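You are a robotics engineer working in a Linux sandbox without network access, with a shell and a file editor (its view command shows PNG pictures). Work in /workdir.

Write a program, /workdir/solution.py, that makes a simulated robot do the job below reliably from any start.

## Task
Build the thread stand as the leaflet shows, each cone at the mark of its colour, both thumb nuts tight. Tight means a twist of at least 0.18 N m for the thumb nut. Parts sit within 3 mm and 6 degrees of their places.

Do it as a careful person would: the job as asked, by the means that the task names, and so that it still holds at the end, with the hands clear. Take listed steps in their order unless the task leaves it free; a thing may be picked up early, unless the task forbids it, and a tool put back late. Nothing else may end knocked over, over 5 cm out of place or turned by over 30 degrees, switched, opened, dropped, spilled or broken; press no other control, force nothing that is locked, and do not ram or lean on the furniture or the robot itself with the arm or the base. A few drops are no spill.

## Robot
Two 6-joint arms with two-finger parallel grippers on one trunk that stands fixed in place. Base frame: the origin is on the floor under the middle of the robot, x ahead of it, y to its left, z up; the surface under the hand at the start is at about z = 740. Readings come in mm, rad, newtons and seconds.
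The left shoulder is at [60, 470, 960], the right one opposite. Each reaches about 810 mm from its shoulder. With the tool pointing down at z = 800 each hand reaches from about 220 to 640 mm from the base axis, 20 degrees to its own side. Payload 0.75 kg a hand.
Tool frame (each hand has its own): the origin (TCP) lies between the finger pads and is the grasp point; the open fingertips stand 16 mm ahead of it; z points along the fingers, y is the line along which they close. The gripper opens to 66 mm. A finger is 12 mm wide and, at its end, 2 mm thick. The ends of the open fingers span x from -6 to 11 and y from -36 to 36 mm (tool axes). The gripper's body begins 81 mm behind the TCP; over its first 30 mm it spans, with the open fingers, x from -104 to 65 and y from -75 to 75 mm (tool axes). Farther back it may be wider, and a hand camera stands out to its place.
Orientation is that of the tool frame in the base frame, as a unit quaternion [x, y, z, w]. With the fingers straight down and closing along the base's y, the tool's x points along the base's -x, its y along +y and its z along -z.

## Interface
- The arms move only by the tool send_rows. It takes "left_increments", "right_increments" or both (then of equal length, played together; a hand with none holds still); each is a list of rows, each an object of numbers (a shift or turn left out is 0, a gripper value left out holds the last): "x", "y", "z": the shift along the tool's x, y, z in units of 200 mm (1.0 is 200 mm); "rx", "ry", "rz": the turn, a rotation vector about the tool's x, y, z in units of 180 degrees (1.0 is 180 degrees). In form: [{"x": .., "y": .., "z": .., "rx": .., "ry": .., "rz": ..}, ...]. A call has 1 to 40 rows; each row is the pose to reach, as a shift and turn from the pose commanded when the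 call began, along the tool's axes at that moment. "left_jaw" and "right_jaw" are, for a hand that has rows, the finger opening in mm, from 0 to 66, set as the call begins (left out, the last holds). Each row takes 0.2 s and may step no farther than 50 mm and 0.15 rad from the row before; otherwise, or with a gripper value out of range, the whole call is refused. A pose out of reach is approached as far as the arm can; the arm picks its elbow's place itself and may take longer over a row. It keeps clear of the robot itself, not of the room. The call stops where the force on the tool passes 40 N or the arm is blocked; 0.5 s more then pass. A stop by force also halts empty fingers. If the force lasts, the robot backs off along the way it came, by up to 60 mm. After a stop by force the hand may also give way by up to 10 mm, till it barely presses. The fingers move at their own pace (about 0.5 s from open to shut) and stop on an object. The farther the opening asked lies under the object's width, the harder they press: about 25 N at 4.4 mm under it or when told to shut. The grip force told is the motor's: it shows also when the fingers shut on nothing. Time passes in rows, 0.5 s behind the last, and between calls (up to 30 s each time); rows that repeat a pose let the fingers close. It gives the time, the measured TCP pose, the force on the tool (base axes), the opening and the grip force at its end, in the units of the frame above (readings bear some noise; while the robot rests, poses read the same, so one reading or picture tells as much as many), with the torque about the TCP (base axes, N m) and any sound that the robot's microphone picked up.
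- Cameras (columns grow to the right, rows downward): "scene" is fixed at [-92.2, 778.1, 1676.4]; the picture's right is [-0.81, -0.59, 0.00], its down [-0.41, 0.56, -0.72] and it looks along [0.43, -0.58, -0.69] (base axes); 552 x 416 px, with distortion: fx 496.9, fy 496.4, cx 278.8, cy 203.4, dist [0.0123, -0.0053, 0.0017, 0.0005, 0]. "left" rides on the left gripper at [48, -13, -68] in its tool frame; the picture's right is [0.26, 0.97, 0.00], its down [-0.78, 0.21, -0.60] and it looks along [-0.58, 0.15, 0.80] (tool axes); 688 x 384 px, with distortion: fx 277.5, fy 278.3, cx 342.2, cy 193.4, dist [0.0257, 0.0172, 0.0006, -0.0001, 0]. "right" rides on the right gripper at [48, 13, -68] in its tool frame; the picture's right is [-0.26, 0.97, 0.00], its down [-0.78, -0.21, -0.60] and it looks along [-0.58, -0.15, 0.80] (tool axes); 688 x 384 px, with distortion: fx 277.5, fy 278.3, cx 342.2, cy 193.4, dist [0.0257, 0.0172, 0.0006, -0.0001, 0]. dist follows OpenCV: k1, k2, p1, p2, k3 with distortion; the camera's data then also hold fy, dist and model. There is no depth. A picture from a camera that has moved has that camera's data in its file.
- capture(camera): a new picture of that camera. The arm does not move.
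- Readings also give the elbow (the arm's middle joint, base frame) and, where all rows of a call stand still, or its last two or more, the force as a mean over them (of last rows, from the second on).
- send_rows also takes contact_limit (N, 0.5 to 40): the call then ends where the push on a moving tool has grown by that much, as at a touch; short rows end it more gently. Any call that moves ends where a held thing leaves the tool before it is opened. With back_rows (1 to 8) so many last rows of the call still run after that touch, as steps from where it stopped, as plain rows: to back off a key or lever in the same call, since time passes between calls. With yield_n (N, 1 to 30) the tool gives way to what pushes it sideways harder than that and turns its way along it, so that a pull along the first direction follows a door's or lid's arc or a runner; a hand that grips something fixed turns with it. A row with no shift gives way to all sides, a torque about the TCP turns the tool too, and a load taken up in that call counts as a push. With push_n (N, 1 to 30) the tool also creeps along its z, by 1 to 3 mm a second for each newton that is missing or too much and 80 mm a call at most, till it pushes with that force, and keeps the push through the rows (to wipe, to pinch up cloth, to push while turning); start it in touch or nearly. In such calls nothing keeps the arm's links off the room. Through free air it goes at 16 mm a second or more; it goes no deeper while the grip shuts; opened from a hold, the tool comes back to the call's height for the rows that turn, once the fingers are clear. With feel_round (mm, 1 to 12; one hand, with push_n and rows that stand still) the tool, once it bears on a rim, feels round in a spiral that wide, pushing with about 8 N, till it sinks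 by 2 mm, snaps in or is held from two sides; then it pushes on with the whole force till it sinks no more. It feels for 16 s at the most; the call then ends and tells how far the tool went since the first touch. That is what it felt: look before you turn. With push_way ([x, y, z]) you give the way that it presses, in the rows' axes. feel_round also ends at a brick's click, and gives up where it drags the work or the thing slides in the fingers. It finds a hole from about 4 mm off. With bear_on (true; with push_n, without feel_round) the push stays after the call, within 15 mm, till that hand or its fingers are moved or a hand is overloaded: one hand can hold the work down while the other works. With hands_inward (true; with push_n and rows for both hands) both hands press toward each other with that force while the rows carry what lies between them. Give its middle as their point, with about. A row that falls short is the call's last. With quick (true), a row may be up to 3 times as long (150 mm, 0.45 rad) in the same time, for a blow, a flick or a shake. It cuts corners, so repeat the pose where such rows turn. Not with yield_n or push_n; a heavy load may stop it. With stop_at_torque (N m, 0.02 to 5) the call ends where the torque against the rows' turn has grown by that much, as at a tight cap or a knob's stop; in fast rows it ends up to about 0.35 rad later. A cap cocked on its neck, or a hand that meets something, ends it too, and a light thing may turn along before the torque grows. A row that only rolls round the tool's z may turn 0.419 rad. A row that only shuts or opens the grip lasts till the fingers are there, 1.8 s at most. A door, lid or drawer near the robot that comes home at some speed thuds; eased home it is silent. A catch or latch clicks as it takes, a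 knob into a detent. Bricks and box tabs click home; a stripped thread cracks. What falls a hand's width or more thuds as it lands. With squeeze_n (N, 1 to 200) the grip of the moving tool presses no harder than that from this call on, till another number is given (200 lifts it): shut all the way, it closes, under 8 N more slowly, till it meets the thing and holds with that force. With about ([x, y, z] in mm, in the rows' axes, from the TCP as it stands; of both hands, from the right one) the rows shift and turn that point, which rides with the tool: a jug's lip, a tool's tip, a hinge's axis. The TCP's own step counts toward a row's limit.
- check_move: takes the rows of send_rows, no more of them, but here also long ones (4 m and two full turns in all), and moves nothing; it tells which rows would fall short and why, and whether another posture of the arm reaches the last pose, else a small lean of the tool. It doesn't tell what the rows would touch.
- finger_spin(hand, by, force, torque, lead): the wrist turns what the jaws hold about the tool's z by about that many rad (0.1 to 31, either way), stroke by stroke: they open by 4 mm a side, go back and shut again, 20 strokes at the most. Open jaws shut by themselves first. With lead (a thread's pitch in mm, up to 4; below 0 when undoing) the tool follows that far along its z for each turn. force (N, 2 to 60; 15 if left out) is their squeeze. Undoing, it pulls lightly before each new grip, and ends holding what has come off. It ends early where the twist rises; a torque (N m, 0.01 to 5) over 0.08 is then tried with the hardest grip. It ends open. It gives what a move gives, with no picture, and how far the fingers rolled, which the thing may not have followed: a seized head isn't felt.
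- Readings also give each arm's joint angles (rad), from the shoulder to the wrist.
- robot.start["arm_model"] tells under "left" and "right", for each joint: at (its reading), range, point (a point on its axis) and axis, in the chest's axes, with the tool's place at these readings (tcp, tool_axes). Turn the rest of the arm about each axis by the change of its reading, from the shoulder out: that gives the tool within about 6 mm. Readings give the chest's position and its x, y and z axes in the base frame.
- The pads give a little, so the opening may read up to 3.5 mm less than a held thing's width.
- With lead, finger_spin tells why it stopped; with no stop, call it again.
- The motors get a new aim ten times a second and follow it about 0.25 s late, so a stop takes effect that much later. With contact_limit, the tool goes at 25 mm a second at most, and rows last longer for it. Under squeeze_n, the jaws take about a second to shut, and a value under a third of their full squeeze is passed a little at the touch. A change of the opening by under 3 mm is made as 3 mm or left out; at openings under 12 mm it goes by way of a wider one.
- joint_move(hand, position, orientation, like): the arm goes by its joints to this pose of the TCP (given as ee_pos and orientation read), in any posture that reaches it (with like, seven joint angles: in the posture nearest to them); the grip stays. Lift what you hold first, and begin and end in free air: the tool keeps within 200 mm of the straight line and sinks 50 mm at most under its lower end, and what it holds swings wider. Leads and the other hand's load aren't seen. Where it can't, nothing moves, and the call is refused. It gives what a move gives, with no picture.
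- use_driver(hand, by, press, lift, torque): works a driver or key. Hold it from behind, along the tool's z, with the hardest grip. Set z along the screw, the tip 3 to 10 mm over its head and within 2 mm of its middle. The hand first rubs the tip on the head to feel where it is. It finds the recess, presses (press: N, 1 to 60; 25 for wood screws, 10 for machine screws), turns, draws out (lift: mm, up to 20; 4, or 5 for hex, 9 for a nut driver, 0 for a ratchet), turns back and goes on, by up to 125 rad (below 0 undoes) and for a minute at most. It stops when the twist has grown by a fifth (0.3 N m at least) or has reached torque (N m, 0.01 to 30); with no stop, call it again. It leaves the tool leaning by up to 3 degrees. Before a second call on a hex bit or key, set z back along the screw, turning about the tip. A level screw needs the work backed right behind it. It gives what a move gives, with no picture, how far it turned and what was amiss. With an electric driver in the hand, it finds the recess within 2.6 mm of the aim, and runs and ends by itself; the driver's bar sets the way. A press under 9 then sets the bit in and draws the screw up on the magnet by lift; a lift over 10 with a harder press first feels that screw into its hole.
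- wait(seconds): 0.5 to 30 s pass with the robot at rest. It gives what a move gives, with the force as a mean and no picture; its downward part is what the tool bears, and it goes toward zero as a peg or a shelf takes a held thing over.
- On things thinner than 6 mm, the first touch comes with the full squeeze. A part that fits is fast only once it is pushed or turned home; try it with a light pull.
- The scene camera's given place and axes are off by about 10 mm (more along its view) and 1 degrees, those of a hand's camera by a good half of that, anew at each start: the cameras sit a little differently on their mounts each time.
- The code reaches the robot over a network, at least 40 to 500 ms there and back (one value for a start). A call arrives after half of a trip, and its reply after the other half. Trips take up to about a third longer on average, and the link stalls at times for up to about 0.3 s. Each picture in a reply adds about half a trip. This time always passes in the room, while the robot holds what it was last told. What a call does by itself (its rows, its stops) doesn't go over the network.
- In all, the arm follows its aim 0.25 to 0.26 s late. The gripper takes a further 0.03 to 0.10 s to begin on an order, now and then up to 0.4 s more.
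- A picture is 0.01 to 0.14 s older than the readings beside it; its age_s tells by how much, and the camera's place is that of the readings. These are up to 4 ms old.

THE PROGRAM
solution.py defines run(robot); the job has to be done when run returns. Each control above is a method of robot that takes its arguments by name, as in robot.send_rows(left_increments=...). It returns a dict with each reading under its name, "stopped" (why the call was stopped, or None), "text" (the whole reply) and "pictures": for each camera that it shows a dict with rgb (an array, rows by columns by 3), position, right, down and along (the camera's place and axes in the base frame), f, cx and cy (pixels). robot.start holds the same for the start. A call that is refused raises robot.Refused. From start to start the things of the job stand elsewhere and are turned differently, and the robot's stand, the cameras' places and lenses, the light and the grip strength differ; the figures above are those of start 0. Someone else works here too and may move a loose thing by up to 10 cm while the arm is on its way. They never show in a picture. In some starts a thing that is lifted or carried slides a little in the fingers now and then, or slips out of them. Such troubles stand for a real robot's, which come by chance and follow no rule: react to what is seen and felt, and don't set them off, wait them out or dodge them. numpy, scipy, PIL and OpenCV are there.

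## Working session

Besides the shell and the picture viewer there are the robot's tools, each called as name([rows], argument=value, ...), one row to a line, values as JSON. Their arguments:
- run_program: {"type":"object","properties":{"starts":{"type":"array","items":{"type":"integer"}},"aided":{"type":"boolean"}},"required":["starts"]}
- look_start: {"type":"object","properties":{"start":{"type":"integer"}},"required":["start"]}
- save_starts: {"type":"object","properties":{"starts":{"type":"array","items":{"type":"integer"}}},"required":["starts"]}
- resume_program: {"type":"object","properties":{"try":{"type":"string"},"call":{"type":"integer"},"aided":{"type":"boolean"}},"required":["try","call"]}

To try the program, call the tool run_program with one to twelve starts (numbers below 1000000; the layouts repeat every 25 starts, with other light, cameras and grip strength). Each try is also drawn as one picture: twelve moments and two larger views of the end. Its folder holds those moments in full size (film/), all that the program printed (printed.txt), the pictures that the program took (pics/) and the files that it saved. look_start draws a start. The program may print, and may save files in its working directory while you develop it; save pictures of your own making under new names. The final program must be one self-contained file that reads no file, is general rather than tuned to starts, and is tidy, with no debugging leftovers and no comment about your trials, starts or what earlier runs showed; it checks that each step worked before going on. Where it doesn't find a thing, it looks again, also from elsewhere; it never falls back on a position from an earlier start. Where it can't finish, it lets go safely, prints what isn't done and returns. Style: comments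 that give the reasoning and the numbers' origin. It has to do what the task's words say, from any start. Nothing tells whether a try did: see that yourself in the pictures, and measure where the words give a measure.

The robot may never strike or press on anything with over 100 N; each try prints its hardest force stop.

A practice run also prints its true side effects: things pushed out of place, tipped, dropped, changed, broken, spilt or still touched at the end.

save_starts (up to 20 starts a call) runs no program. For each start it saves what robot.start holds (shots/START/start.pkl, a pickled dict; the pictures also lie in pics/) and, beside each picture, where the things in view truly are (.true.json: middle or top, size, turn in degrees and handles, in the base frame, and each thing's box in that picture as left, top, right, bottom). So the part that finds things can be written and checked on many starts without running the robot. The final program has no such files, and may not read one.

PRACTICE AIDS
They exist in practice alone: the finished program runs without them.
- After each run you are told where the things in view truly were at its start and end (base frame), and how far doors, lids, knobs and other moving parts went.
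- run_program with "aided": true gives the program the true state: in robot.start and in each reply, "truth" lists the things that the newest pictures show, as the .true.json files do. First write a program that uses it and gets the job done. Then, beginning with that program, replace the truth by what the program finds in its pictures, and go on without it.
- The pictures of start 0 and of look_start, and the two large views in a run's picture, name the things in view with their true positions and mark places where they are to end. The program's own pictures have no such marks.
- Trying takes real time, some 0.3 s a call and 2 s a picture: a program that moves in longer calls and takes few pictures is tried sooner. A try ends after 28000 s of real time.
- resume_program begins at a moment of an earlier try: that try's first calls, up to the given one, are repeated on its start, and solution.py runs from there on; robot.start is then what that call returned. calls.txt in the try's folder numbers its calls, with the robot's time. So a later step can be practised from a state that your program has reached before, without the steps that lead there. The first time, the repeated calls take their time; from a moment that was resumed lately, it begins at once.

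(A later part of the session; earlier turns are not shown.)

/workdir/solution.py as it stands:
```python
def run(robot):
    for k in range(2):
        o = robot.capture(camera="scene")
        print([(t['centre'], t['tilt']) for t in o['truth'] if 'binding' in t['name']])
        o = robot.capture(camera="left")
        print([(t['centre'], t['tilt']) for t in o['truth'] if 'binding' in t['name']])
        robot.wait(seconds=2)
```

```bash
cd /workdir; cat src/f_world.py
```

```text
# ----------------------------------------------------------------------------
# The parts, and keeping track of them with the hands' cameras.
# ----------------------------------------------------------------------------

class Kind:
    """What the parts of one kind share.  turns: how many turns about z leave it the same.
    patch: the colour, height and half sizes (or radius) by which it is found.  lies: the
    tilts (degrees, from its shape) at which it can come to rest on the bench after a fall."""

    def __init__(self, name, count, shape, turns, patch=(None,), lies=()):
        self.name, self.count, self.shape, self.patch, self.lies = name, count, shape, patch, lies
        self.turns = standing(0, 0, 0, np.arange(turns) * 2 * np.pi / turns)
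        self.round = turns == ROUND
        self.corners = shape.corners()
        points = np.vstack([self.corners] + [edge[0] for edge in shape.parts])
        self.outline = points[np.unique(np.round(points / 16), axis=0, return_index=True)[1]]
        self.radius, self.low, self.high = np.hypot(points[:, 0], points[:, 1]).max(), points.min(0), points.max(0)
        self.middle = (self.low + self.high) / 2
        points = self.low + (self.high - self.low) * qmc.Halton(3, scramble=False).random(1500)
        self.body = points[shape.distance(points) < 0][:70]

    def level(self, shift):
        """The covariance of such a part that stands level and may be this far off."""
        return spread(shift, 0.05, 0.03, 0 if self.round else shift / max(self.radius, 30) / DEG)

    def askew(self, shift):
        """The covariance of such a part that lies anyhow, if its ends may be this far off."""
        x, y, z = np.maximum(self.high - self.middle, 20)
        deviations = shift / np.array([1, 1, 1, max(y, z), max(x, z), np.inf if self.round else max(x, y)])
        carry = adjoint(pose(self.middle))
        return carry @ np.diag(deviations ** 2) @ carry.T

    def lowest(self, T):
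        return apply(T, self.corners)[..., 2].min(-1)

    def lying(self, x, y, yaw, tilt):
        """Poses in which such a part touches the bench with this tilt, its middle over x, y."""
        T = standing(x, y, 0, yaw) @ pose(R=turn(1, tilt)) @ pose(-self.middle)
        return raised(T, TABLE_Z - self.lowest(T))

    def apart(self, A, B):
        """How far two poses differ at the worst corner, but for turns that leave the part the same."""
        return np.linalg.norm(apply(A @ self.turns, self.corners) - apply(B, self.corners), axis=-1).max(1).min()


ROUND = 24      # a round part is tried in steps of 15 degrees
FOOT = Kind("foot", 1, foot_shape(), 1, ("white", PLATE_TOP, 58, 205))
CONE = Kind("cone", 3, cone_shape(), ROUND, ("green", 8, 42), (0, 99))
RACK = Kind("post rack", 1, rack_shape(), 2, ("dark", 12, 52, 22))
POST = Kind("post", 2, post_shape(), 4, ("white",), (0, 90))
BAR = Kind("bar", 1, bar_shape(), 2, ("white", REST_TOP + BAR_TOP, 12, 202), (0,))
RESTS = Kind("bar rest", 1, rests_shape(), 2)
DISH = Kind("dish", 3, dish_shape(), ROUND, ("white", 7, 53), (0,))
HOLDER = Kind("holder", 3, holder_shape(), ROUND, ("dark", 15, 14), (0, 98, 180))
NUT = Kind("thumb nut", 2, nut_shape(), ROUND, ("dark", 12, 13.5), (0, 90, 180, 46))
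LEAFLET = Kind("leaflet", 1, leaflet_shape(), 1)
SURROUNDINGS = surroundings_shape()

# Parts are searched for on the whole bench between its front edge and the wall.
CELL = 3.0
BENCH_X, BENCH_Y = np.meshgrid(np.arange(215, 830, CELL), np.arange(-430, 650, CELL), indexing="ij")
# A part in view has 0.6 to 1 of its edges found, clutter about 0.2, and a nut taken for a holder 0.5.
UNSEEN, SEEN, SURE = 0.27, 0.42, 0.62
FINGER_NOISE = np.diag([1.2, 0.6, 1.8, 0.016, 0.016, 0.016]) ** 2      # their rounded edges are vague
POST_PLAY = spread(0.5, 0.2, 0.7, 1.5)                                  # in a slot or socket
LIFT, RACK_LIFT = 25.0, 40.0
# The colour marks on the foot's front: the middle line of each, and their height.
MARKS, MARK_HEIGHT = [polyline([(-58, y - 14, 9.3), (-58, y + 14, 9.3)], 8) for y in SPINDLES], 8.0
# Points all over the work place, from the leaflet's lower edge.
WORK_PLACE = np.array(list(itertools.product(np.arange(BENCH_FRONT + 25, 100, 35), np.arange(-420, 480, 35), [12])))


class Part(Frame):
    def __init__(self, belief, kind):
        super().__init__(belief, None, np.eye(4), spread())
        self.kind, self.lost, self.place = kind, True, None
        self.strayed = False        # whether it has ever left its place unseen
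        self.slack = spread()       # how it may move unnoticed where it now is
        self.lift = 0.0             # how far it has to go straight up to be free
        self.colours = []           # views of its coloured spots: number, size in the picture, colour

    def rest(self, parent, local, covariance, slack, lift):
        if self.place:
            self.place.part, self.place.done, self.place = None, False, None
        self.put(parent, local, covariance)
        self.slack, self.lift, self.lost = slack, lift, False

    def stand(self, T, covariance):
        self.rest(None, T, covariance, self.kind.level(3.0), LIFT)

    @property
    def fallen(self):
        return tilt_of(self.pose) > 25 * DEG

    def colour(self, spot=0):
        """The median of the three largest views of a spot; None if it has not been seen."""
        views = sorted((view for view in self.colours if view[0] == spot), key=lambda view: view[1])[-3:]
        return np.median([view[2] for view in views], 0) if views else None


class Shot:
    """A picture of one hand's camera, with the state of the arms at that time."""

    def __init__(self, arm, q, other, view):
        self.arm, self.q, self.gap, self.view = arm, q, arm.gap, view
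        self.other_arm = other.spheres(other.q, other.gap)
        self.fits, self.missed = {}, []

    def mask_fingers(self):
        covered, g = np.zeros_like(self.view.clear), self.gap / 2
        corners = np.array([(-1.8, g, 16), (8.1, g, 16), (8.1, g + 1.9, 16), (15.6, g + 19, -23),
                            (16.6, g + 60, -24), (-32, g + 90, -60), (-32, g + 8, -66), (-1.8, g, 16)])
        for way in (1, -1):
            uv = self.view.pixels(apply(inverse(self.arm.camera.local), polyline(corners * (1, way, 1), 12)))
            cv2.fillPoly(covered, [np.clip(uv, -3000, 3000).round().astype(np.int32)], 1)
        self.view.clear = 1 - cv2.dilate(covered, np.ones((9, 9), np.uint8))

    @property
    def camera(self):
        return self.arm.tool(self.q) @ self.arm.camera.local

    def expect(self, frame):
        """A frame's pose as the camera has it, its twist for each error of the filter,
        and the covariances of that twist: by the readings' noise alone, and in all."""
        tool = self.arm.locate(self.q)
        (camera, own), (T, J) = self.arm.camera.locate(tool), tool if frame is self.arm else frame.locate()
        T = inverse(camera) @ T
        H = J - adjoint(inverse(T)) @ own
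        carry = adjoint(inverse(self.arm.camera.local @ T))
        noise = FINGER_NOISE if frame is self.arm else carry @ READING_NOISE @ carry.T * (not frame.rides_on(self.arm))
        return T, H, noise, H @ frame.belief.covariance @ H.T + noise

    def absorb(self, frame, fit):
        T, H, noise, _ = self.expect(frame)
        frame.belief.update(H, fit.information, fit.pull_from(T), noise)
        self.fits[frame] = fit

    def hidden(self, points, parts):
        """Whether these parts or the other arm hide points given in the camera's frame."""
        camera = self.camera
        centres, radii = apply(inverse(camera), self.other_arm[0]), self.other_arm[1]
        ahead = unit(points) @ centres.T
        along = np.clip(ahead, 0, np.linalg.norm(points, axis=1)[:, None])
        hidden = ((centres * centres).sum(1) - along * (2 * ahead - along) < radii ** 2).any(1)
        for part in parts:
            back = inverse(part.pose) @ camera
            hidden |= part.kind.shape.hides(back[:3, 3], apply(back, points), 0.8)
        return hidden

    def plain(self, points, parts):
        """Whether these points of the room are in plain view."""
        points = apply(inverse(self.camera), points)
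        return (points[:, 2] > 30) & self.view.shows(self.view.pixels(points)) & ~self.hidden(points, parts)

    def measure(self, kind, T, covariance, parts):
        """Fits a kind of part near T (camera frame), where these parts don't hide it."""
        fit = self.view.fit(kind.shape, T, covariance, lambda points: self.hidden(points, parts))
        return fit if fit and fit.amount >= 5 else None

    def likeness(self, colour, parts):
        """For each pixel: how much it has this colour, judged against the wooden top (so whatever
        the light), and whether it can tell, being clear of the fingers and these parts."""
        rgb = self.view.rgb + 2
        red, green, blue = rgb[::4, ::4].reshape(-1, 3).T
        wooden = (abs(blue / red - 0.53) < 0.19) & (abs(green / red - 0.77) < 0.15) & (red > 60)
        wood = np.median(np.c_[red, green, blue][wooden], 0) if wooden.sum() > 50 else (180, 145, 100)
        red, green, blue = np.moveaxis(rgb / wood, -1, 0)
        light = np.maximum(red, green)
        # In grain and shadow the wood keeps its blue at 0.76 to 1.1 of its red, and its light over 0.42.
        score = {"white": np.minimum((blue - 1.2) / 0.3, (red - 0.8) / 0.2), "green": (green - 1.5 * red) / 0.2,
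                 "dark": (0.58 - light) / 0.2,
                 "deep": np.max([green - 1.5 * red, 0.76 - blue / red, 0.5 - light], 0) / 0.1,
                 "strange": np.max([blue / red - 1.1, 0.76 - blue / red, 0.42 - light], 0) / 0.1}[colour]
        clear = self.view.without(self.hidden(1500 * self.view.rays(), parts))
        return (np.dstack([np.clip(score, 0, 1), np.ones_like(score)]) * clear).astype(np.float32)


class Tally:
    """The likenesses of several shots, to be looked up at points of the room."""

    def __init__(self, likenesses):
        self.layers = [(inverse(shot.camera), shot.view, image) for shot, image in likenesses.items()]

    def at(self, points):
        """How many of the shots show the colour at each point, and how many can tell."""
        total = 0
        for back, view, image in self.layers:
            seen = apply(back, points)
            total = total + sample(image, np.where(seen[..., 2:] > 30, view.pixels(seen), -9), cv2.BORDER_CONSTANT)
        return np.moveaxis(total, -1, 0)


def bench_plane(level):
    return np.dstack([BENCH_X, BENCH_Y, np.full_like(BENCH_X, TABLE_Z + level)])


def peaks(rating, bench, least, apart):
    """The cells of the bench's grid with the highest ratings, one by one, leaving out the neighbours' places."""
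    points = apply(inverse(bench), bench_plane(10).reshape(-1, 3))
    rating = rating * ((SURROUNDINGS.distance(points) > 0) & (points[:, 0] > BENCH_FRONT + 12)).reshape(rating.shape)
    while rating.max() > least:
        cell = np.unravel_index(rating.argmax(), rating.shape)
        yield cell
        rating[np.hypot(BENCH_X - BENCH_X[cell], BENCH_Y - BENCH_Y[cell]) < apart] = 0


def patches(shots, kind, parts, bench, count):
    """The likeliest poses of a kind on the bench, by its colour patch in these shots.
    Each shot is laid on the plane of the patch, where all views of it coincide."""
    colour, level, *size = kind.patch
    total, views = Tally({shot: shot.likeness(colour, parts) for shot in shots}).at(bench_plane(level))
    maps = total / np.maximum(views, 1), np.minimum(views, 1)
    half = int((np.linalg.norm(size) + 20) / CELL)
    offsets = np.dstack(np.mgrid[-half:half + 1, -half:half + 1]) * CELL
    yaws = DEG * (np.zeros(1) if kind.round else np.arange(-90, 90, 8) if kind is RACK else np.arange(-42, 43, 1.5))
    ratings = np.zeros((len(yaws), *BENCH_X.shape), np.float32)
    for rating, yaw in zip(ratings, yaws):
        x, y = np.moveaxis(np.abs(offsets @ turn(2, yaw)[:2, :2]), -1, 0)
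        beyond = np.hypot(x, y) - size[0] if kind.round else np.maximum(x - size[0], y - size[1])
        for sign, mask in ((1, beyond < 0), (-1, (beyond > 6) & (beyond < 18))):      # the patch, a band round it
            kernel = (mask / mask.sum()).astype(np.float32)
            amount, shown = (cv2.filter2D(m, -1, kernel, borderType=cv2.BORDER_CONSTANT) for m in maps)
            rating += sign * amount / np.maximum(shown, 0.4)
    cells = itertools.islice(peaks(ratings.max(0), bench, 0.3, 1.8 * min(size)), count)
    return [standing(BENCH_X[cell], BENCH_Y[cell], TABLE_Z + REST_TOP * (kind is BAR), yaws[ratings.argmax(0)[cell]])
            for cell in cells]


class World:
    """Both arms and all parts.  A part is lost until a picture has shown it."""

    def __init__(self, robot):
        self.belief = Belief()
        self.left, self.right = self.arms = [Arm(robot, side, self.belief) for side in ("left", "right")]
        self.parts = [Part(self.belief, kind) for kind in (FOOT, CONE, RACK, POST, BAR, RESTS, DISH, HOLDER, NUT, LEAFLET)
                      for _ in range(kind.count)]
        self.foot, self.rack, self.bar, self.rests, self.leaflet = (
            self.of(kind)[0] for kind in (FOOT, RACK, BAR, RESTS, LEAFLET))
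        self.leaflet.stand(standing(650, 105, TABLE_Z), spread(60))     # at the back of the work place
        self.probe = Frame(self.belief, None, np.eye(4), spread())      # stands in for a part being tried
        self.open_view = {}                                             # each camera's view past open fingers
        self.odds = np.ones(len(WORK_PLACE))                            # of finding a lost part at each point
        self.trail = []                                                 # the last shots since a part was lost

    def other(self, arm):
        return self.right if arm is self.left else self.left

    def of(self, kind):
        return [part for part in self.parts if part.kind is kind]

    def lost(self):
        return [part for part in self.parts if part.lost]

    def known(self, but=()):
        return [part for part in self.parts if not any(part.rides_on(other) for other in [*self.lost(), *but])]

    def shoot(self, arm, fingers=False):
        shot = Shot(arm, arm.q, self.other(arm), View(arm.robot.capture(camera=arm.side)["pictures"][arm.side]))
        if fingers:         # they tell how the camera sits on the hand
            T, _, _, covariance = shot.expect(arm)
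            fit = shot.view.fit(fingers_shape(shot.gap), T, covariance)
            if fit and fit.support > 0.55:
                shot.absorb(arm, fit)
        shot.mask_fingers()
        self.open_view.setdefault(arm, shot.view)
        return shot

    def match(self, shot, part):
        """Whether the shot shows the part about where it is believed; None if it can't tell."""
        T, _, _, tight = shot.expect(part)
        others = [other for other in self.known() if other is not part]
        fit = shot.measure(part.kind, T, tight + part.slack / 25, others)
        if fit is None:
            return None
        slack = part.slack
        # A held part may have slid far, and along a post most edges still fit then.
        for wider, good in ((slack, 0.85), (6 * slack, 0.8)) if part is shot.arm.load else ((slack, 0.6),):
            wide = fit.support < good and shot.measure(part.kind, T, tight + wider, others)
            if wide and wide.support > fit.support + 0.08:
                fit, slack = wide, wider
        if fit.support < SEEN:
            return False if fit.support < UNSEEN and fit.amount > 9 else None
        if fit.evidence(T, tight + slack) > fit.evidence(T, tight) + 2:        # it has moved
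            part.loosen(slack)
        shot.absorb(part, fit)
        self.note_colours(shot, part, others)
        return True

    def note_colours(self, shot, part, others):
        """Notes the colour of a cone's thread, or of each mark on the foot's front."""
        T = shot.expect(part)[0]
        eye = inverse(T)[:3, 3]
        if part.kind is FOOT:
            spots, across = MARKS, MARK_HEIGHT * UP
        elif part.kind is CONE:
            out = unit(eye * (1, 1, 0))
            spots, across = [23.4 * out + polyline([55 * UP, 115 * UP], 8)], 20 * np.cross(UP, out)
        else:
            return
        for number, spot in enumerate(spots):
            uv = shot.view.pixels(apply(T, spot))
            sides = np.array([uv[-1] - uv[0], shot.view.pixels(apply(T, spot[4] + across)) - uv[4]])
            size = abs(np.linalg.det(sides)) / np.linalg.norm(sides, axis=1).max()      # its narrow side, in px
            clear = shot.plain(apply(part.pose, spot), others) & ~part.kind.shape.hides(eye, spot, -0.4)
            if size > 6.5 and clear.sum() > 5:      # narrower, it takes on the colours beside it
                part.colours.append((number, size, np.median(shot.view.colours(uv[clear]), 0) * shot.view.gain))

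    def confirm(self, shots, kind, T, covariance):
        """How well the shots bear out a part near T, with the best shot and its fit."""
        self.probe.put(None, T, covariance)
        others, fits = [part for part in self.known() if kind is not FOOT or part is not self.foot], []
        for shot in shots:
            seen, _, _, wide = shot.expect(self.probe)
            fits.append((shot, shot.measure(kind, seen, wide, others)))
        fits = [(shot, fit) for shot, fit in fits if fit]
        if not fits:
            return 0, None, None
        support = np.average([fit.support for _, fit in fits], weights=[fit.amount for _, fit in fits])
        return support, *max(fits, key=lambda pair: (pair[1].support - UNSEEN) * pair[1].amount)

    def anchor(self, shot):
        """An arm's first pictures may be centimetres off.  The foot, found in one by its
        colour, ties that arm to the other."""
        for T in patches([shot], FOOT, [], self.leaflet.pose, 1):
            support, _, fit = self.confirm([shot], FOOT, T, FOOT.level(5))
            if support > SEEN and fit.amount > 25:
                if self.foot.lost:
                    self.foot.stand(T, FOOT.level(40))
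                shot.absorb(self.foot, fit)
                return True
        return False

    def find(self, shots):
        """Searches the shots for lost parts that stand as at the start, the large ones
        first: they hide the rest.  One that may have fallen is left to a closer search."""
        for kinds in ([FOOT], [CONE], [RACK], [POST], [BAR], [DISH], [HOLDER, NUT]):
            lost = [part for part in self.lost()
                    if part.kind in kinds and (part.kind in (FOOT, RACK, POST) or not part.strayed)]
            if not lost or kinds == [POST] and self.rack.lost:
                continue
            if kinds == [POST]:
                poses, covariance = [self.rack.pose @ pose((x, 0, RACK_FLOOR)) for x in RACK_SLOTS], 3 * POST_PLAY
            else:
                poses = patches(shots, kinds[0], self.known(), self.leaflet.pose, len(lost) + 2)
                covariance = kinds[0].level(5)
            trials = [max(((*self.confirm(shots, kind, T, covariance), kind, T) for kind in kinds),
                          key=lambda trial: trial[0]) for T in poses]
            trials = [trial for trial in trials if trial[0] > (SURE if NUT in kinds else SEEN)]
            for _, best, fit, kind, T in sorted(trials, key=lambda trial: (UNSEEN - trial[0]) * trial[2].amount ** 0.5):
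                part = next((part for part in lost if part.lost and part.kind is kind), None)
                rivals = [other for other in self.known() if other.kind in kinds]
                if part and all(np.linalg.norm((other.pose - T)[:3, 3]) > 1.5 * kind.radius for other in rivals):
                    self.restore(part, T)
                    best.absorb(part, fit)
                    for shot in shots:
                        if shot is not best:
                            self.match(shot, part)
        for shot in shots if self.lost() else []:
            points = apply(self.leaflet.pose, WORK_PLACE)
            near = np.linalg.norm(points - shot.camera[:3, 3], axis=1) < 450
            self.odds[near & shot.plain(points, self.known())] *= 0.3

    def lose(self, part):
        """A part that has gone is most likely within 10 cm of where it was."""
        part.stand(part.pose, spread())
        part.lost, part.strayed, part.colours, self.trail = True, True, part.colours * (part is self.foot), []
        away = np.linalg.norm((apply(self.leaflet.pose, WORK_PLACE) - part.pose[:3, 3])[:, :2], axis=1)
        self.odds = np.maximum(self.odds, 1 + 30 * np.exp(-(away / 110) ** 2))

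    def restore(self, part, T):
        part.stand(T, part.kind.level(20))
        if part.kind is POST:
            part.rest(self.rack, inverse(self.rack.pose) @ T, POST_PLAY, POST_PLAY, RACK_LIFT)
        if part.kind is BAR:
            self.rests.stand(raised(T, -REST_TOP), spread())

    def refilter(self, shots):
        """The first updates were made about poses that were far off.  This forgets what
        they taught, starts from where they led, and takes in all the shots anew."""
        for shot in shots:
            for part in self.known([self.rests]):
                self.match(shot, part)
        for frame in self.belief.frames:
            frame.put(frame.parent, frame.local, frame.prior)
        for shot in shots:
            for frame, fit in list(shot.fits.items()):
                shot.absorb(frame, fit)

    def look(self, arm):
        """Takes a picture and refines all that it shows.  A loose part that has gone from its
        place is lost.  While one is, it may be what hides another, so no more are given up."""
        shot = self.shoot(arm)
        parts = sorted(self.known([self.rests]), key=lambda part: not part.rides_on(arm))
        shot.missed = [part for part in parts if self.match(shot, part) is False]
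        for part in [] if self.lost() else shot.missed:
            if part.parent in (None, self.rack) and part is not self.leaflet and part in self.known():
                self.lose(part)
        self.find([shot])
        self.trail = self.trail[-5:] + [shot] if self.lost() else []
        return shot
```

```bash
cd /workdir; cat tools/devrun.py tools/mk.sh; ls runs | tail -30
```

```text
# ============================ development wrapper ============================
exec(open('/workdir/tools/devlib.py').read())
import os, traceback
_LOG=open('log.txt','w',buffering=1)
def say(*a): print(*a,file=_LOG)
class _Rec:
    def __init__(s,r,n=0): s._r=r; s.start=r.start; s.Refused=r.Refused; s.n=n; s.last=r.start; s.t=0; s.f=open('replies.pkl','wb'); s.truth={}; s.seen=[]; s._save('start',{},r.start)
    def _save(s,name,kw,o):
        pickle.dump((s.n,name,kw,{k:({c:{a:b for a,b in p.items() if a!='rgb'} for c,p in v.items()} if k=='pictures' else v) for k,v in o.items()}),s.f); s.f.flush()
    def __getattr__(s,name):
        if name.startswith('_'): raise AttributeError(name)
        f=getattr(s._r,name)
        def g(**kw):
            o=f(**kw); s.n+=1; s.t=o.get('time_s',s.t); s._save(name,kw,o)
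            if name=='capture':
                s.truth=o.get('truth') or []; s.seen=s.truth+[t for t in s.seen if all(u['name']!=t['name'] or np.linalg.norm(np.subtract(u['centre'],t['centre']))>25 for u in s.truth)][:25]
            else: s.last=o
            extra=[l for l in o['text'].split('\n') if not l.startswith(('time_s','left_','right_','chest','left joints','right joints','taken'))]
            if extra or o['stopped']: say(f'   #{s.n} {name}:',o['stopped'],extra)
            return o
        return g
    def __getstate__(s): return {}
def _wrap(cls,name,before=None,after=None):
    f=getattr(cls,name)
    def g(self,*a,**k):
        c=before(self,*a,**k) if before else None
        r=f(self,*a,**k)
        if after: after(self,r,c,*a,**k)
        return r
    setattr(cls,name,g)
def _tag(): return f'#{_R.n} t{_R.t:.0f}'
def _glide(arm,r,c,goal,step=8,**k):
    pt=arm.load.local[:3,3] if arm.load else np.zeros(3); m=arm.miss(goal,pt); z=apply(goal,pt)[2]
    say(f'   {_tag()} {arm.side[0]} glide z{z-740:.1f} miss {m} rot {untwist(inverse(goal)@arm.pose)[3:]/DEG} F {arm.force} g{arm.gap} lag {((arm.q-arm.aim)*1000).round().astype(int)}',r or '')
_wrap(Arm,'glide',after=_glide)
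def _follow_b(arm,path,free=True,hold=0):
    if len(path)==1 and hold: return arm.q.copy(),path[0]-arm.q
def _follow(arm,r,c,path,free=True,hold=0):
    if c and _INTAP: say(f'      trim asked {(c[1]*1000).round(1)} got {((arm.q-c[0])*1000).round(1)}')
    if _INTIGHT and not free: say(f'      turn n{len(path)} T {arm.torque[2]:.2f} F {arm.force} g{arm.gap}')
_INTAP=[]; _INTIGHT=[]
_wrap(Arm,'follow',before=_follow_b,after=_follow)
def _tap(arm,r,c,goal,point,within): _INTAP.clear(); say(f'   {_tag()} TAP beside {r} ended {arm.miss(goal,point)} F {arm.force}')
_wrap(Arm,'tap',before=lambda *a:_INTAP.append(1),after=_tap)
_wrap(Hunt,'failed',before=lambda s,o: say('   FAILED',np.array(o).ravel()))
_wrap(Handler,'tighten',before=lambda s,n:(_INTIGHT.append(1),say(f'{_tag()} TIGHTEN')),after=lambda *a:_INTIGHT.clear())
_wrap(Handler,'stroke',after=lambda s,r,c,*a: say('   stroke',len(r),'lean',180-tilt_of(r[0])/DEG))
def _seated(s,r,c,place):
    off=inverse(place.pose)@place.part.pose; m=place.kind.high[2]/2*UP; say(f'{_tag()} SEATED {place.name} {r} off {apply(off,m)-m} tilt {tilt_of(off)/DEG:.1f}')
_wrap(Job,'seated',after=_seated)
_wrap(Job,'cone_for',after=lambda s,r,c,place: say('   COLOURS marks',[s.foot.colour(k) for k in range(3)],'cones',[c.colour() for c in s.of(CONE)],'chosen',r.colour()))
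_wrap(World,'lose',before=lambda s,p: say('   LOSE',p.kind.name))
_wrap(Job,'withdraw',before=lambda s,arm: arm is s.left and (_INTAP.clear(),_INTIGHT.clear(),say(f'{_tag()} SETBACK',sys.exc_info()[1])))
_wrap(Arm,'set_jaw',after=lambda arm,r,c,*a,**k: say(f'   {_tag()} {arm.side[0]} jaw {a} -> {arm.gap} f{arm.grip_force} F {arm.force}'))
_wrap(Handler,'travel',before=lambda s,*a,**k:(time.process_time(),_R.t),after=lambda s,r,c,arm,T,*a,**k: say(f'  {_tag()} {arm.side[0]} travel {T[:3,3].round()} miss {arm.miss(T,np.zeros(3))} cpu {time.process_time()-c[0]:.1f} dur {_R.t-c[1]:.1f}'))
_wrap(Handler,'pick',before=lambda s,m,*a,**k: say(f'{_tag()} PICK {m.part.kind.name} at {m.part.pose[:3,3].round()} by {m.arm.side} lean {180-tilt_of(m.part.pose@m.grip)/DEG:.0f} score {m.score:.1f}'))
_wrap(Handler,'put',before=lambda s,arm,place,*a,**k: say(f'{_tag()} PUT {place.name} at {place.pose[:3,3].round()}'))
def _shoot(s,shot,c,*a,**k): shot.n=_R.n; shot.rejected={}; _SHOTS.append(shot)
_SHOTS=[]
_wrap(World,'shoot',after=_shoot)
def _measure(shot,fit,c,kind,*a):
    shot.lastfit=fit
_wrap(Shot,'measure',after=_measure)
def _match(s,r,c,shot,part):
    if not r and getattr(shot,'lastfit',None): shot.rejected[part]=shot.lastfit
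_wrap(World,'match',after=_match)
def _flush():
    os.makedirs('ov',exist_ok=True)
    for sh in _SHOTS: cv2.imwrite(f'ov/{sh.n:04d}.jpg',overlay(sh),[cv2.IMWRITE_JPEG_QUALITY,92])
    _SHOTS.clear()
def _look_b(s,arm,*a,**k): return {p:(p.local.copy(),p.pose) for p in s.parts},time.process_time()
def _look(s,shot,c,arm,*a,**k):
    t=''
    for p in s.parts:
        d=untwist(inverse(c[0][p][0])@p.local); f=shot.fits.get(p)
        if p is arm.load or p is s.foot and f or np.abs(d[:3]).max()>.7 or p in shot.missed:
            g=f or shot.rejected.get(p)
            t+=f' {p.kind.name[:5]}'+('*' if p is arm.load else '')+(f'[{100*g.support:.0f}/{g.amount:.0f}]' if g else '')+('MISS' if p in shot.missed else '')+('LOST' if p.lost else '')+(f'{d[:3].round(1)}{(d[3:]/DEG).round(1)}' if np.abs(d[:3]).max()>.15 else '')
    say(f'  {_tag()} {arm.side[0]} look cpu {time.process_time()-c[1]:.1f}:{t}'); _flush()
_wrap(World,'look',before=_look_b,after=_look)
def _survey(s,*a,**k):
    _flush(); say('leaflet',s.leaflet.pose[:3,3],'zeros',[(a.zeros*1000).round() for a in s.arms])
    st=int(os.getcwd().split('start')[-1])%25
    if st<20: report(s,truth_of(st),say)
_wrap(Handler,'survey',after=_survey)
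def _near(p):
    c=[t for t in _R.seen if NAMES.get(t['name']) is p.kind]; m=apply(p.pose,p.kind.middle)
    t=min(c,key=lambda t:np.linalg.norm(t['centre']-m),default=None)
    return f"belief {m.round()} tilt {tilt_of(p.pose)/DEG:.0f} truth "+(f"{t['centre']} tilt {t['tilt']}" if t else '-')
_wrap(Tracer,'recover',after=lambda s,r,c,p,T: say(f'{_tag()} RECOVER {p.kind.name} {_near(p)}'))
_wrap(Tracer,'trace',before=lambda s:time.process_time(),after=lambda s,r,c: (r or s.lost()) and say(f'  {_tag()} trace cpu {time.process_time()-c:.1f} hints',[h.mean(0).round().tolist() for h in r[:3]]))
_wrap(Tracer,'bear_out',after=lambda s,r,c,k,T: r[0]>.3 and say(f'     bear {r[0]:.2f} {apply(r[1],k.middle).round()} tilt {tilt_of(r[1])/DEG:.0f}'))
_wrap(Job,'next_move',before=lambda s,p:time.process_time(),after=lambda s,r,c,p: r and say(f'  plan cpu {time.process_time()-c:.1f} {r[0].part.kind.name} {_near(r[0].part)} -> {r[1].name} {r[1].pose[:3,3].round()} tilt {tilt_of(r[1].pose)/DEG:.0f}'))
def _dump(s,path):
    os.makedirs(os.path.dirname(path),exist_ok=True)
    class P(pickle.Pickler):
        def persistent_id(_,o): return ('kind',o.name) if isinstance(o,Kind) else ('robot',) if isinstance(o,_Rec) else ('class',o.__name__) if isinstance(o,type) and globals().get(o.__name__) is o else None
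    keep=s.open_view
    if path[0]=='l': s.open_view={}
    P(open(path,'wb')).dump(s); s.open_view=keep
def _checkpoint(s,*a,**k): _dump(s,f'ck/{_R.n:04d}.pkl'); say(f'== checkpoint {_R.n}')
_wrap(World,'look',before=lambda s,arm,*a,**k:_dump(s,f'lk/{_R.n+1:04d}.pkl'))
_wrap(Job,'advance',before=_checkpoint)
def _restore(path,robot):
    kinds={k.name:k for k in globals().values() if isinstance(k,Kind)}
    class U(pickle.Unpickler):
        def persistent_load(_,i): return kinds[i[1]] if i[0]=='kind' else robot if i[0]=='robot' else globals()[i[1]]
    return U(open(path,'rb')).load()
_plain_run=run
def run(robot):
    global _R
    st=os.getcwd().split('start')[-1]; cfg=json.load(open('/workdir/resume.json')).get(st) if os.path.exists('/workdir/resume.json') and 'arm_model' not in robot.start or robot.start.get('time_s',1)>0 else None
    _R=_Rec(robot,cfg[1] if cfg else 0); t0=time.time()
    try:
        if cfg:
            job=_restore(f'/workdir/runs/{cfg[0]}/ck/{cfg[1]:04d}.pkl',_R)
            if os.path.exists('/workdir/tools/hook.py'): exec(open('/workdir/tools/hook.py').read(),globals()); hook(job)
            else: job.build()
        else: _plain_run(_R)
    except BaseException:
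        say(traceback.format_exc()); print(traceback.format_exc()[-300:])
    _flush(); print(f'calls {_R.n} sim {_R.t:.0f} real {time.time()-t0:.0f} cpu {time.process_time():.0f}')
#!/bin/bash
# mk.sh [final]: builds solution.py from src/
cd /workdir
python - "$1" <<'P'
import glob,sys
s='\n\n\n'.join(open(f).read().strip('\n') for f in sorted(glob.glob('src/*.py')))+'\n'
if sys.argv[1]!='final': s+=open('tools/devrun.py').read()
open('solution.py','w').write(s); compile(s,'solution.py','exec'); print(len(s.split('\n')),'lines')
P
007_start8
008_start1
008_start3
008_start5
009_start1
010_start1
010_start5
011_start3
011_start9
012_start0
012_start3
012_start9
013_start9
014_start9
015_start9
016_start3
016_start9
017_start1
017_start2
017_start5
017_start6
017_start7
017_start9
018_start0
018_start1
018_start2
018_start3
018_start4
018_start5
019_start0
```

```bash
cd /workdir; grep -H -E "SETBACK|left the|slipped" runs/01[0-7]*/log.txt | cut -c1-200 | awk -F: '{c[$1]++; if (c[$1]<=5) print}' | head -60; cat tools/offfix.py; cat tools/offlib.py
```

```text
runs/017_start2/log.txt:#366 t594 SETBACK the colours of cones and marks are not all seen
runs/017_start5/log.txt:#105 t206 SETBACK the dish has been moved
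runs/017_start5/log.txt:   #170 send_rows: stopped in row 5 (left hand): the held thing left the tool; the commanded pose is now the measured one ['stopped in row 5 (left hand): the held thing left th
runs/017_start5/log.txt:#170 t329 SETBACK the left arm was stopped: stopped in row 5 (left hand): the held thing left the tool; the commanded pose is now the measured one
runs/017_start5/log.txt:#281 t586 SETBACK no way is found to bring the left holder
runs/017_start5/log.txt:#289 t616 SETBACK no way is found to bring the left holder
runs/017_start7/log.txt:#85 t158 SETBACK the dish has been moved
runs/017_start7/log.txt:   #389 send_rows: stopped in row 8 (left hand): the held thing left the tool; the commanded pose is now the measured one ['stopped in row 8 (left hand): the held thing left th
runs/017_start7/log.txt:#389 t618 SETBACK the left arm was stopped: stopped in row 8 (left hand): the held thing left the tool; the commanded pose is now the measured one
runs/017_start7/log.txt:#399 t642 SETBACK the colours of cones and marks are not all seen
runs/017_start7/log.txt:#409 t673 SETBACK the foot is not found
runs/017_start9/log.txt:#315 t510 SETBACK the thumb nut does not go down
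runs/017_start9/log.txt:#326 t519 SETBACK the thumb nut does not go down
runs/017_start9/log.txt:#337 t530 SETBACK the thumb nut does not go down
runs/017_start9/log.txt:#348 t542 SETBACK the thumb nut does not go down
runs/017_start9/log.txt:#359 t553 SETBACK the thumb nut does not go down
"""Offline: can the plan go on after each saved fall?  offfix.py kinds layouts|case ids"""
import sys,os
exec(open('/workdir/tools/offplan.py').read().replace("if __name__=='__main__':","if 0:"))
exec(open('/workdir/tools/offlib.py').read())
def case(st,n):
    s,i,T=pickle.load(open(f'/workdir/drops/{st}.pkl','rb'))[n]; w=revive(s); p=w.parts[i]; p.place=None
    if apply(T,p.kind.middle)[2]<700: return w,None
    for q in w.places:
        if q.part is p: q.part=None; q.done=False
    w.trail=[]; w.recover(p,T); w.claim(p)
    return w,p
def cases(kinds,args):
    for a in args:
        if '.' in a: yield tuple(map(int,a.split('.'))); continue
        for n,(s,i,T) in enumerate(pickle.load(open(f'/workdir/drops/{a}.pkl','rb'))):
            if _W.parts[i].kind.name.split()[-1][0] in kinds: yield int(a),n
_W=setup(0)
if __name__=='__main__':
  for st,n in cases(sys.argv[1],sys.argv[2:]):
    w,p=case(st,n); t=time.time()
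    if not p: print(f'{st}.{n} OFF the bench',flush=True); continue
    head=f'{st}.{n} {p.kind.name.split()[-1]} {apply(p.pose,p.kind.middle).round()} t{tilt_of(p.pose)/DEG:.0f} ax{np.arctan2(*p.pose[1::-1,2])/DEG:.0f}'
    def fine(w): return p.place or not p.fallen and p.kind is not POST and (w.direct([p],[q for q in w.places if q.kind is p.kind and not q.part]) or p.kind in (NUT,DISH,HOLDER) and p.pose[2,3]<741 and max(w.ways_to_take(a,p)[0].max() for a in w.arms)>0)
    ok,s=play(w,until=fine,most=12)
    print(head,'ok' if ok else 'STUCK',s,'%.0fs'%(time.time()-t),flush=True)
KINDS={'h':HOLDER,'n':NUT,'c':CONE,'p':POST,'b':BAR,'d':DISH}; REPS=dict(h=1,n=1,c=1,p=2,b=2,d=1)
def skin(kind):
    if not hasattr(kind,'skin'):
        pts=[kind.corners]
        for lo,hi in kind.shape.boxes:
            c=np.array(list(itertools.product(*zip(lo,hi))))
            for a,b in itertools.combinations(c,2):
                if (a!=b).sum()==1: pts.append(np.linspace(a,b,int(np.linalg.norm(a-b)/5)+2))
        for x,y,lo,hi,r0,r1 in kind.shape.drums:
            n=int(np.hypot(hi-lo,r1-r0)/9)+2
            for z,r in zip(np.linspace(lo,hi,n),np.linspace(r0,r1,n)):
                m=int(np.clip(r*(1.2 if z<1 or kind in(NUT,HOLDER) else .7),6,40)); pts.append(r*turn(2,np.arange(m)*2*np.pi/m)[:,:,0]+(x,y,z))
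        if kind is DISH: pts+= [r*turn(2,np.arange(m)*2*np.pi/m)[:,:,0] for r,m in((20,12),(38,24))]
        kind.skin=np.unique(np.vstack(pts).round(1),axis=0)
    return kind.skin
TRUE=Shape()
for x,y,top in(((BENCH_FRONT,600),(-2000,2000),0),((-900,-460),(-2000,2000),95),((200,600),(-2000,2000),900),((-255,-125),(395,530),25),((-410,0),(560,900),30)):
    TRUE.box(np.ptp(x)/2,np.ptp(y)/2,-200 if top!=0 else -40,top,(np.mean(x),np.mean(y)))
def fall(w,p,T,v,om):
    k=p.kind; com=k.body.mean(0); P=skin(k)-com; B=k.body-com; I=(B*B).sum(1).mean()*np.eye(3)-B.T@B/len(B); Ii=np.linalg.inv(I)
    R=T[:3,:3].copy(); c=apply(T,com); back=inverse(w.leaflet.pose); others=[(inverse(o.pose),o.kind) for o in w.parts if o is not p]
    others+=[(inverse(w.leaflet.pose@pose(y)),LEAFLET) for y in ((-37,599,0),(0,-700,0))]
    def sdf(X,near):
        d=TRUE.distance(apply(back,X))
        for b,kk in near: d=np.minimum(d,kk.shape.distance(apply(b,X)))
        return d
    dt=.002; rest=0; size=np.linalg.norm(P,axis=1).max()
    for step in range(1500):
        v=v-UP*9810*dt; r=P@R.T; X=c+r
        near=[(b,kk) for b,kk in others if (lambda L:((L>kk.low-4)&(L<kk.high+4)).all(1).any())(apply(b,X))]
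        d=sdf(X,near); idx=np.flatnonzero(d<1.5)
        if len(idx):
            if len(idx)>8:
                sel=[idx[np.argmin(d[idx])]]
                for _ in range(7): sel.append(idx[np.argmax(cdist(X[idx],X[sel]).min(1)/size*.6-d[idx]-9*np.isin(idx,sel))])
                idx=np.array(sel)
            N=unit((sdf((X[idx,None]+.05*np.eye(3)).reshape(-1,3),near).reshape(-1,3)-d[idx,None])); W=R@Ii@R.T
            Js=[np.c_[np.eye(3),np.cross(r[i],np.eye(3))] for i in idx]; M=np.eye(6); M[3:,3:]=W; u=np.r_[v,om]; lam=np.zeros((len(idx),3))
            MJ=[M@J.T for J in Js]; A=[J@m for J,m in zip(Js,MJ)]; v0=[(J@u)@n for J,n in zip(Js,N)]
            for it in range(5):
                for j,(J,n) in enumerate(zip(Js,N)):
                    di=d[idx[j]]; want=-di/dt if di>0 else -.15*di/dt
                    if v0[j]<-250 and di+v0[j]*dt<0: want=max(want,-(.55 if k is CONE else .35)*v0[j])
                    s=J@u; ln=max(0,lam[j]@n+(want-s@n)/(n@A[j]@n)); lt=lam[j]-(lam[j]@n)*n-(s-(s@n)*n)/np.trace(A[j])*1.3
                    q=np.sqrt(lt@lt); lt*=min(1,.5*ln/(q+1e-9)); new=ln*n+lt; u=u+MJ[j]@(new-lam[j]); lam[j]=new
            v,om=u[:3],u[3:]*(.99 if lam.any() else 1)
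        c=c+v*dt; R=Rotation.from_rotvec(om*dt).as_matrix()@R
        rest=rest+1 if np.linalg.norm(v)<9 and np.linalg.norm(om)*size<14 else 0
        if rest>40 or c[2]<600: break
    return pose(c,R)@pose(-com)
NEIGH=650
def snapshot(w):
    return dict(parts=[(p.pose.copy(),p.lift,w.places.index(p.place) if p.place in w.places else None) for p in w.parts],nuts_out=w.nuts_out,st=w.st)
def revive(s):
    w=setup(s['st']); w.nuts_out=s['nuts_out']
    for p,(T,lift,pl) in zip(w.parts,s['parts']):
        p.stand(T,spread()); p.lift=lift
        if pl is not None: pl=w.places[pl]; pl.part=p; p.place=pl; pl.done=True
    return w
_setup=setup
def setup(st): w=_setup(st); w.st=st; return w
p_lift=[0]
def play(w,at_carry=None,until=None,most=30,patience=2):
    s=''; fails=0
    for _ in range(most):
        places=w.open_places()
        if not places or until and until(w): return True,s
        f=w.next_move(places)
        if not f:
            s+=' FAIL'; fails+=1; w.setbacks+=1
            if fails>=patience: break
            continue
        m,pl=f; arm=m.arm; p=m.part; o=w.other(arm); o.q=o.joints(tool_at(*PARKED[o.side])); arm.gap=m.hold.opening
        tag=f'{p.kind.name.split()[-1][0]}{"f"*int(p.fallen)}{arm.side[0].upper()}{lean_of(p.pose@m.grip)}'
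        r=go(w,arm,backed(p.pose@m.grip,APPROACH)); arm.q=arm.joints(raised(p.pose@m.grip,p.lift)); p_lift[0]=p.lift
        p.rest(arm,inverse(m.grip),spread(),spread(),0); arm.load=p; arm.gap=m.hold.width
        w.face(arm,pl); T=pl.pose; G=T@inverse(p.local)
        if at_carry: at_carry(w,arm,w.route(arm,arm.joints(raised(G,pl.rise+22))))
        r+=go(w,arm,raised(G,pl.rise+22)); arm.load=None; tag+=f'>{lean_of(G)}:{m.score:.0f}{r}'
        if not pl.parent and p.kind is not BAR:
            tl=min(p.kind.lies,key=lambda a:abs(a-tilt_of(T)/DEG)); c=apply(T,p.kind.middle)
            T2=p.kind.lying(c[0],c[1],np.arctan2(T[1,2],T[0,2]) if tl%180 else yaw_of(T),tl*DEG); tag=f'({tag} t{tilt_of(T)/DEG:.0f}@{c[0]:.0f},{c[1]:.0f})'; T=T2
        p.stand(T,spread()); arm.q=arm.joints(backed(G,APPROACH))
        if pl in w.places: pl.part=p; p.place=pl; pl.done=True; w.setbacks=0
        if pl.parent: p.lift=pl.rise+16
        s+=' '+tag
    return False,s
```

```bash
cd /workdir; for f in runs/*/log.txt; do if grep -q "left the tool" $f; then echo "== $f"; grep -n -E "PICK|left the tool" $f | cut -c1-130 | grep -B1 "left the tool" | grep -v SETBACK | head -6; echo "picks before: $(awk '/left the tool/{exit} /PICK/{n++} END{print n}' $f) total $(grep -c PICK $f)"; fi; done 2>/dev/null | head -70; for s in 1 2 6 9; do echo; echo start $s; grep -E "PICK" runs/017_start$s/log.txt | cut -d' ' -f1-5 | tr '\n' ';'; done
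```

```text
== runs/017_start5/log.txt
178:#157 t308 PICK holder at [550. 110. 740.] by left lean 25 score 13.4
193:   #170 send_rows: stopped in row 5 (left hand): the held thing left the tool; the commanded pose is now the measured one ['st
picks before: 7 total 9
== runs/017_start7/log.txt
448:#377 t598 PICK cone at [313. 463. 740.] by left lean 20 score 9.7
462:   #389 send_rows: stopped in row 8 (left hand): the held thing left the tool; the commanded pose is now the measured one ['st
picks before: 13 total 13
== runs/017_start9/log.txt
563:#482 t752 PICK cone at [297. 450. 740.] by left lean 20 score 9.6
579:   #496 send_rows: stopped in row 6 (left hand): the held thing left the tool; the commanded pose is now the measured one ['st
picks before: 13 total 14

start 1
#21 t37 PICK dish at;#55 t93 PICK dish at;#87 t155 PICK dish at;#108 t198 PICK dish at;#143 t267 PICK holder at;#170 t315 PICK holder at;#198 t366 PICK holder at;#230 t413 PICK thumb nut;#249 t456 PICK post at;#277 t513 PICK post at;#308 t562 PICK cone at;#336 t616 PICK cone at;#364 t663 PICK cone at;#397 t718 PICK bar at;#441 t775 PICK thumb nut;#620 t1079 PICK thumb nut;
start 2
#21 t40 PICK dish at;#72 t114 PICK dish at;#101 t175 PICK dish at;#121 t214 PICK dish at;#159 t279 PICK holder at;#192 t325 PICK holder at;#239 t386 PICK holder at;#276 t438 PICK thumb nut;#299 t479 PICK post at;#335 t537 PICK post at;#368 t597 PICK cone at;#396 t648 PICK cone at;#424 t695 PICK cone at;#456 t745 PICK bar at;#486 t788 PICK thumb nut;#735 t1184 PICK thumb nut;#754 t1221 PICK thumb nut;
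start 6
#21 t35 PICK dish at;#51 t92 PICK dish at;#87 t148 PICK dish at;#106 t176 PICK dish at;#139 t235 PICK holder at;#185 t298 PICK holder at;#248 t377 PICK holder at;#282 t421 PICK thumb nut;#302 t458 PICK post at;#334 t510 PICK post at;#360 t553 PICK cone at;#388 t600 PICK cone at;#418 t647 PICK cone at;#450 t698 PICK bar at;#487 t746 PICK thumb nut;#659 t1025 PICK thumb nut;
start 9
#21 t36 PICK dish at;#80 t125 PICK dish at;#127 t196 PICK dish at;#148 t226 PICK dish at;#181 t283 PICK holder at;#211 t334 PICK holder at;#242 t382 PICK holder at;#263 t417 PICK holder at;#293 t467 PICK thumb nut;#381 t584 PICK post at;#423 t656 PICK post at;#453 t701 PICK cone at;#482 t752 PICK cone at;#502 t785 PICK cone at;
```

```bash
cd /workdir; cat tools/offplan.py; cat tools/exp3.py; cat tools/offdrop.py; cat tools/offmap.py
```

```text
import glob,pickle,sys,time,json
for f in sorted(glob.glob('/workdir/src/[a-z]_*.py')): exec(open(f).read())
exec(open('/workdir/tools/devlib.py').read())
class Fake:
    def __init__(s,start): s.start=start
def setup(st):
    w=Job(Fake(pickle.load(open(f'/workdir/shots/{st}/start.pkl','rb')))); tr=truth_of(st)
    for t in tr:
        if t['name'] in NAMES: next(p for p in w.of(NAMES[t['name']]) if p.lost).stand(true_pose(t),spread())
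    a,b=(p.pose[:3,3] for p in w.of(POST)); w.rack.stand(standing(*(a+b)[:2]/2,740,np.arctan2(*(b-a)[1::-1])),spread())
    w.rests.stand(raised(w.bar.pose,-14),spread()); ly=55+50*round((w.foot.pose[1,3]-55)/50-.2); w.leaflet.stand(standing(650,ly,740),spread())
    for k,c in enumerate(np.random.default_rng(st).permutation(w.of(CONE))): c.colours=[(0,2,np.eye(3)[k]*100+20)]; w.foot.colours.append((k,2,np.eye(3)[k]*100+20))
    for p in w.of(POST): p.lift=RACK_LIFT
    for a in w.arms: a.q=a.joints(tool_at(*PARKED[a.side]))
    return w
def lean_of(T): return round(180-tilt_of(T)/DEG)
ST=[]
def go(w,arm,T):
    t=time.time()
    try: n=len(w.route(arm,arm.joints(T))); r=''; ST.append((time.time()-t,n))
    except Trouble: r='!ROUTE'
    arm.q=arm.joints(T); return r
if __name__=='__main__':
  for st in map(int,sys.argv[1:]):
    w=setup(st); s=f'{st}:'; t=time.time()
    for _ in range(30):
        places=w.open_places()
        if not places: break
        f=w.next_move(places)
        if not f:
            s+=' FAIL'+places[0].kind.name; p=w.loose(places[0].kind)[0]; p.stand(places[0].pose,spread()); places[0].part=p; p.place=places[0]; p.place.done=True; continue
        m,pl=f; arm=m.arm; part=m.part; o=w.other(arm); o.q=o.joints(tool_at(*PARKED[o.side])); arm.gap=HOLDS[part.kind].opening
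        tag=f'{part.kind.name.split()[-1][0]}{arm.side[0].upper()}{lean_of(m.grip)}:{m.score:.0f}'
        tag+=go(w,arm,backed(part.pose@m.grip,APPROACH)); arm.q=arm.joints(raised(part.pose@m.grip,part.lift))
        part.put(arm,inverse(m.grip),spread()); arm.load=part; arm.gap=HOLDS[part.kind].width
        part.place and setattr(part.place,'part',None); part.place and setattr(part.place,'done',False); part.place=None; w.face(arm,pl); T=pl.pose; G=T@inverse(part.local); tag+=go(w,arm,raised(G,pl.rise+22)); arm.load=None; part.stand(T,spread()); arm.q=arm.joints(backed(G,APPROACH))
        if pl.parent: pl.part=part; part.place=pl; pl.done=True; part.lift=pl.rise+16; s+=' '+tag
        else: s+=f' ({tag}@{T[0,3]:.0f},{T[1,3]:.0f})'
    print(s,'%.0fs'%(time.time()-t),np.mean(ST,0).round(1),np.max(ST,0).round(1),flush=True)
def _drop(job,kind,rng):
    places=[p for p in job.places if p.kind is kind]; parts=job.loose(kind); part=parts[rng.integers(len(parts))]
    found=job.direct([part],places)
    if found: move,place=found
    else:
        move=best_of(Move(s,a,part,g,None) for a in job.arms for s,g in zip(*(lambda s,g:(s-hold_for(part).costs,g))(*job.ways_to_take(a,part)))); place=None
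        if not move: say('HARNESS no grip on',_near(part)); return
    job.goals=[]; job.pick(move); arm=move.arm; _DROPPED[:]=[part]
    if place: job.face(arm,place); goal=raised(place.pose@inverse(part.local),place.rise+22)
    else: goal=tool_at(*PARKED[arm.side])
    rows=job.route(arm,arm.joints(goal)); z=(arm.tool(rows)@part.local)[:,2,3]-740-rng.uniform(35,80)
    k=min(int(np.argmax(z>0)) if (z>0).any() else 8,8)+rng.integers(1,3)
    arm.follow(rows[:k]); T=arm.pose@pose(R=turn(1,rng.normal(0,8*DEG))@turn(0,rng.normal(0,2*DEG)))
    if job.clearance(arm,arm.joints(T),arm.gap,travelling=True)>8 and in_range(arm.joints(T)): arm.glide(T)
    say(f'{_tag()} HARNESS drops {kind.name} from {part.pose[:3,3].round()} tilt {tilt_of(part.pose)/DEG:.0f}')
    arm.send([arm.aim]*2,**{arm.side+'_jaw':min(66.,arm.gap+14)})
    if kind in (POST,CONE): arm.held_gap=100.
    else: arm.set_jaw(0)
    raise Trouble('harness drop')
_DROPPED=[]
def _exp(robot):
    st=os.getcwd().split('start')[-1]; cfg=json.load(open('/workdir/drop.json')); t0=time.time()
    kinds=[{k.name.split()[-1][0]:k for k in HOLDS}[c] for c in cfg[st]]; rng=np.random.default_rng(int(st)+cfg.get('seed',0))
    job=Job(robot); job.nuts_out=True
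    while not job.surveyed: job.attempt(lambda:(job.survey(),setattr(job,'surveyed',True)))
    for kind in itertools.cycle(kinds):
        if time.time()-t0>cfg['real']: break
        job.setbacks=0; _DROPPED.clear(); _checkpoint(job); job.attempt(_drop,job,kind,rng); t=_R.t; n=_R.n
        if not _DROPPED: continue
        def busy(): return job.lost() or any(p.fallen for p in job.known()) or any(a.load for a in job.arms)
        for k in range(9):
            if not busy() or job.setbacks>4: break
            job.attempt(job.advance)
        line=f'HARNESS {kind.name} #{n} {"STUCK" if busy() else "ok"} after {k} actions {_R.t-t:.0f}s {_near(_DROPPED[0])}'; say(line); print(line[8:])
        if job.lost() or any(a.load for a in job.arms): break
        for p in job.known():
            if p.fallen: print('gives up'); return
_plain_run=_exp
_adv=Job.advance
def _advance(job):
    if job.lost() and not any(a.load for a in job.arms):
        _checkpoint(job); job.seek()
        if job.lost(): raise Trouble('not found')
    else: _adv(job)
Job.advance=_advance
"""Offline: runs the plan, drops one part early in its carry (own small rigid-body model), saves the state."""
import sys,os
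exec(open('/workdir/tools/offplan.py').read().replace("if __name__=='__main__':","if 0:"))
exec(open('/workdir/tools/offlib.py').read())
if __name__=='__main__':
  os.makedirs('/workdir/drops',exist_ok=True)
  for st in map(int,sys.argv[1:]):
    w=setup(st); rng=np.random.default_rng(st); out=[]
    def at_carry(w,arm,rows):
        p=arm.load
        kind=p.kind; key=kind.name.split()[-1][0]
        T=arm.tool(np.vstack([arm.q,rows]))@p.local
        for rep in range(REPS[key]):
            z=T[:,2,3]-T[0,2,3]+p_lift[0]-rng.uniform(35,70) if kind is not POST else T[:,2,3]-T[0,2,3]-rng.uniform(0,30)
            k=max(1,int(np.argmax(z>0)) if (z>0).any() else min(6,len(T)-1)); f=np.clip(-z[k-1]/(z[k]-z[k-1]+1e-9),0,1)
            T0=T[k-1]@twist(f*untwist(inverse(T[k-1])@T[k])); v=(T[k]-T[k-1])[:3,3]/.2
            end=fall(w,p,T0@twist(np.r_[0,0,0,rng.normal(0,.05,3)]),v*.6+rng.normal(0,25,3),rng.normal(0,1,3))
            out.append((snapshot(w),w.parts.index(p),end)); print(st,kind.name,'from',T0[:3,3].round(),'to',apply(end,kind.middle).round(),'tilt %.0f'%(tilt_of(end)/DEG),flush=True)
    play(w,at_carry)
    pickle.dump(out,open(f'/workdir/drops/{st}.pkl','wb'))
import sys
_me=__name__; __name__='lib'; exec(open('/workdir/tools/offfix.py').read()); __name__=_me
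def draw(w,p,label):
    im=np.full((290,380,3),255,np.uint8); px=lambda P:np.c_[(w.leaflet.pose[1,3]+560-P[:,1])/2.2,(850-P[:,0])/2.2].round().astype(np.int32)
    items=[]
    for o,T,sh in [(o,o.pose,o.kind.shape) for o in w.parts]+[(None,w.leaflet.pose,SURROUNDINGS)]:
        for b in sh.boxes+sh.drums:
            s=Shape(); (s.boxes if len(b)==2 else s.drums).append(b); C=apply(T,s.corners()); items.append((C[:,2].max(),o,C))
    for z,o,C in sorted(items,key=lambda i:i[0]+500*(i[1] is p)):
        g=int(np.clip(225-(z-740)*.7,20,255)); cv2.fillConvexPoly(im,cv2.convexHull(px(C)),(0,0,255) if o is p else (g,g,g))
    cv2.circle(im,tuple(px(p.pose[None,:3,3])[0]),3,(255,0,0),-1); cv2.putText(im,label,(150,14),0,.5,(0,160,0),2); cv2.rectangle(im,(0,0),(379,289),(0,0,0))
    return im
if __name__=='__main__':
    ims=[]
    for st,n in cases('',sys.argv[1:]):
        w,p=case(st,n); ims.append(draw(w,p,f'{st}.{n} t{tilt_of(p.pose)/DEG:.0f}'))
    cv2.imwrite('/workdir/v/a.png',mont(ims,4))
```

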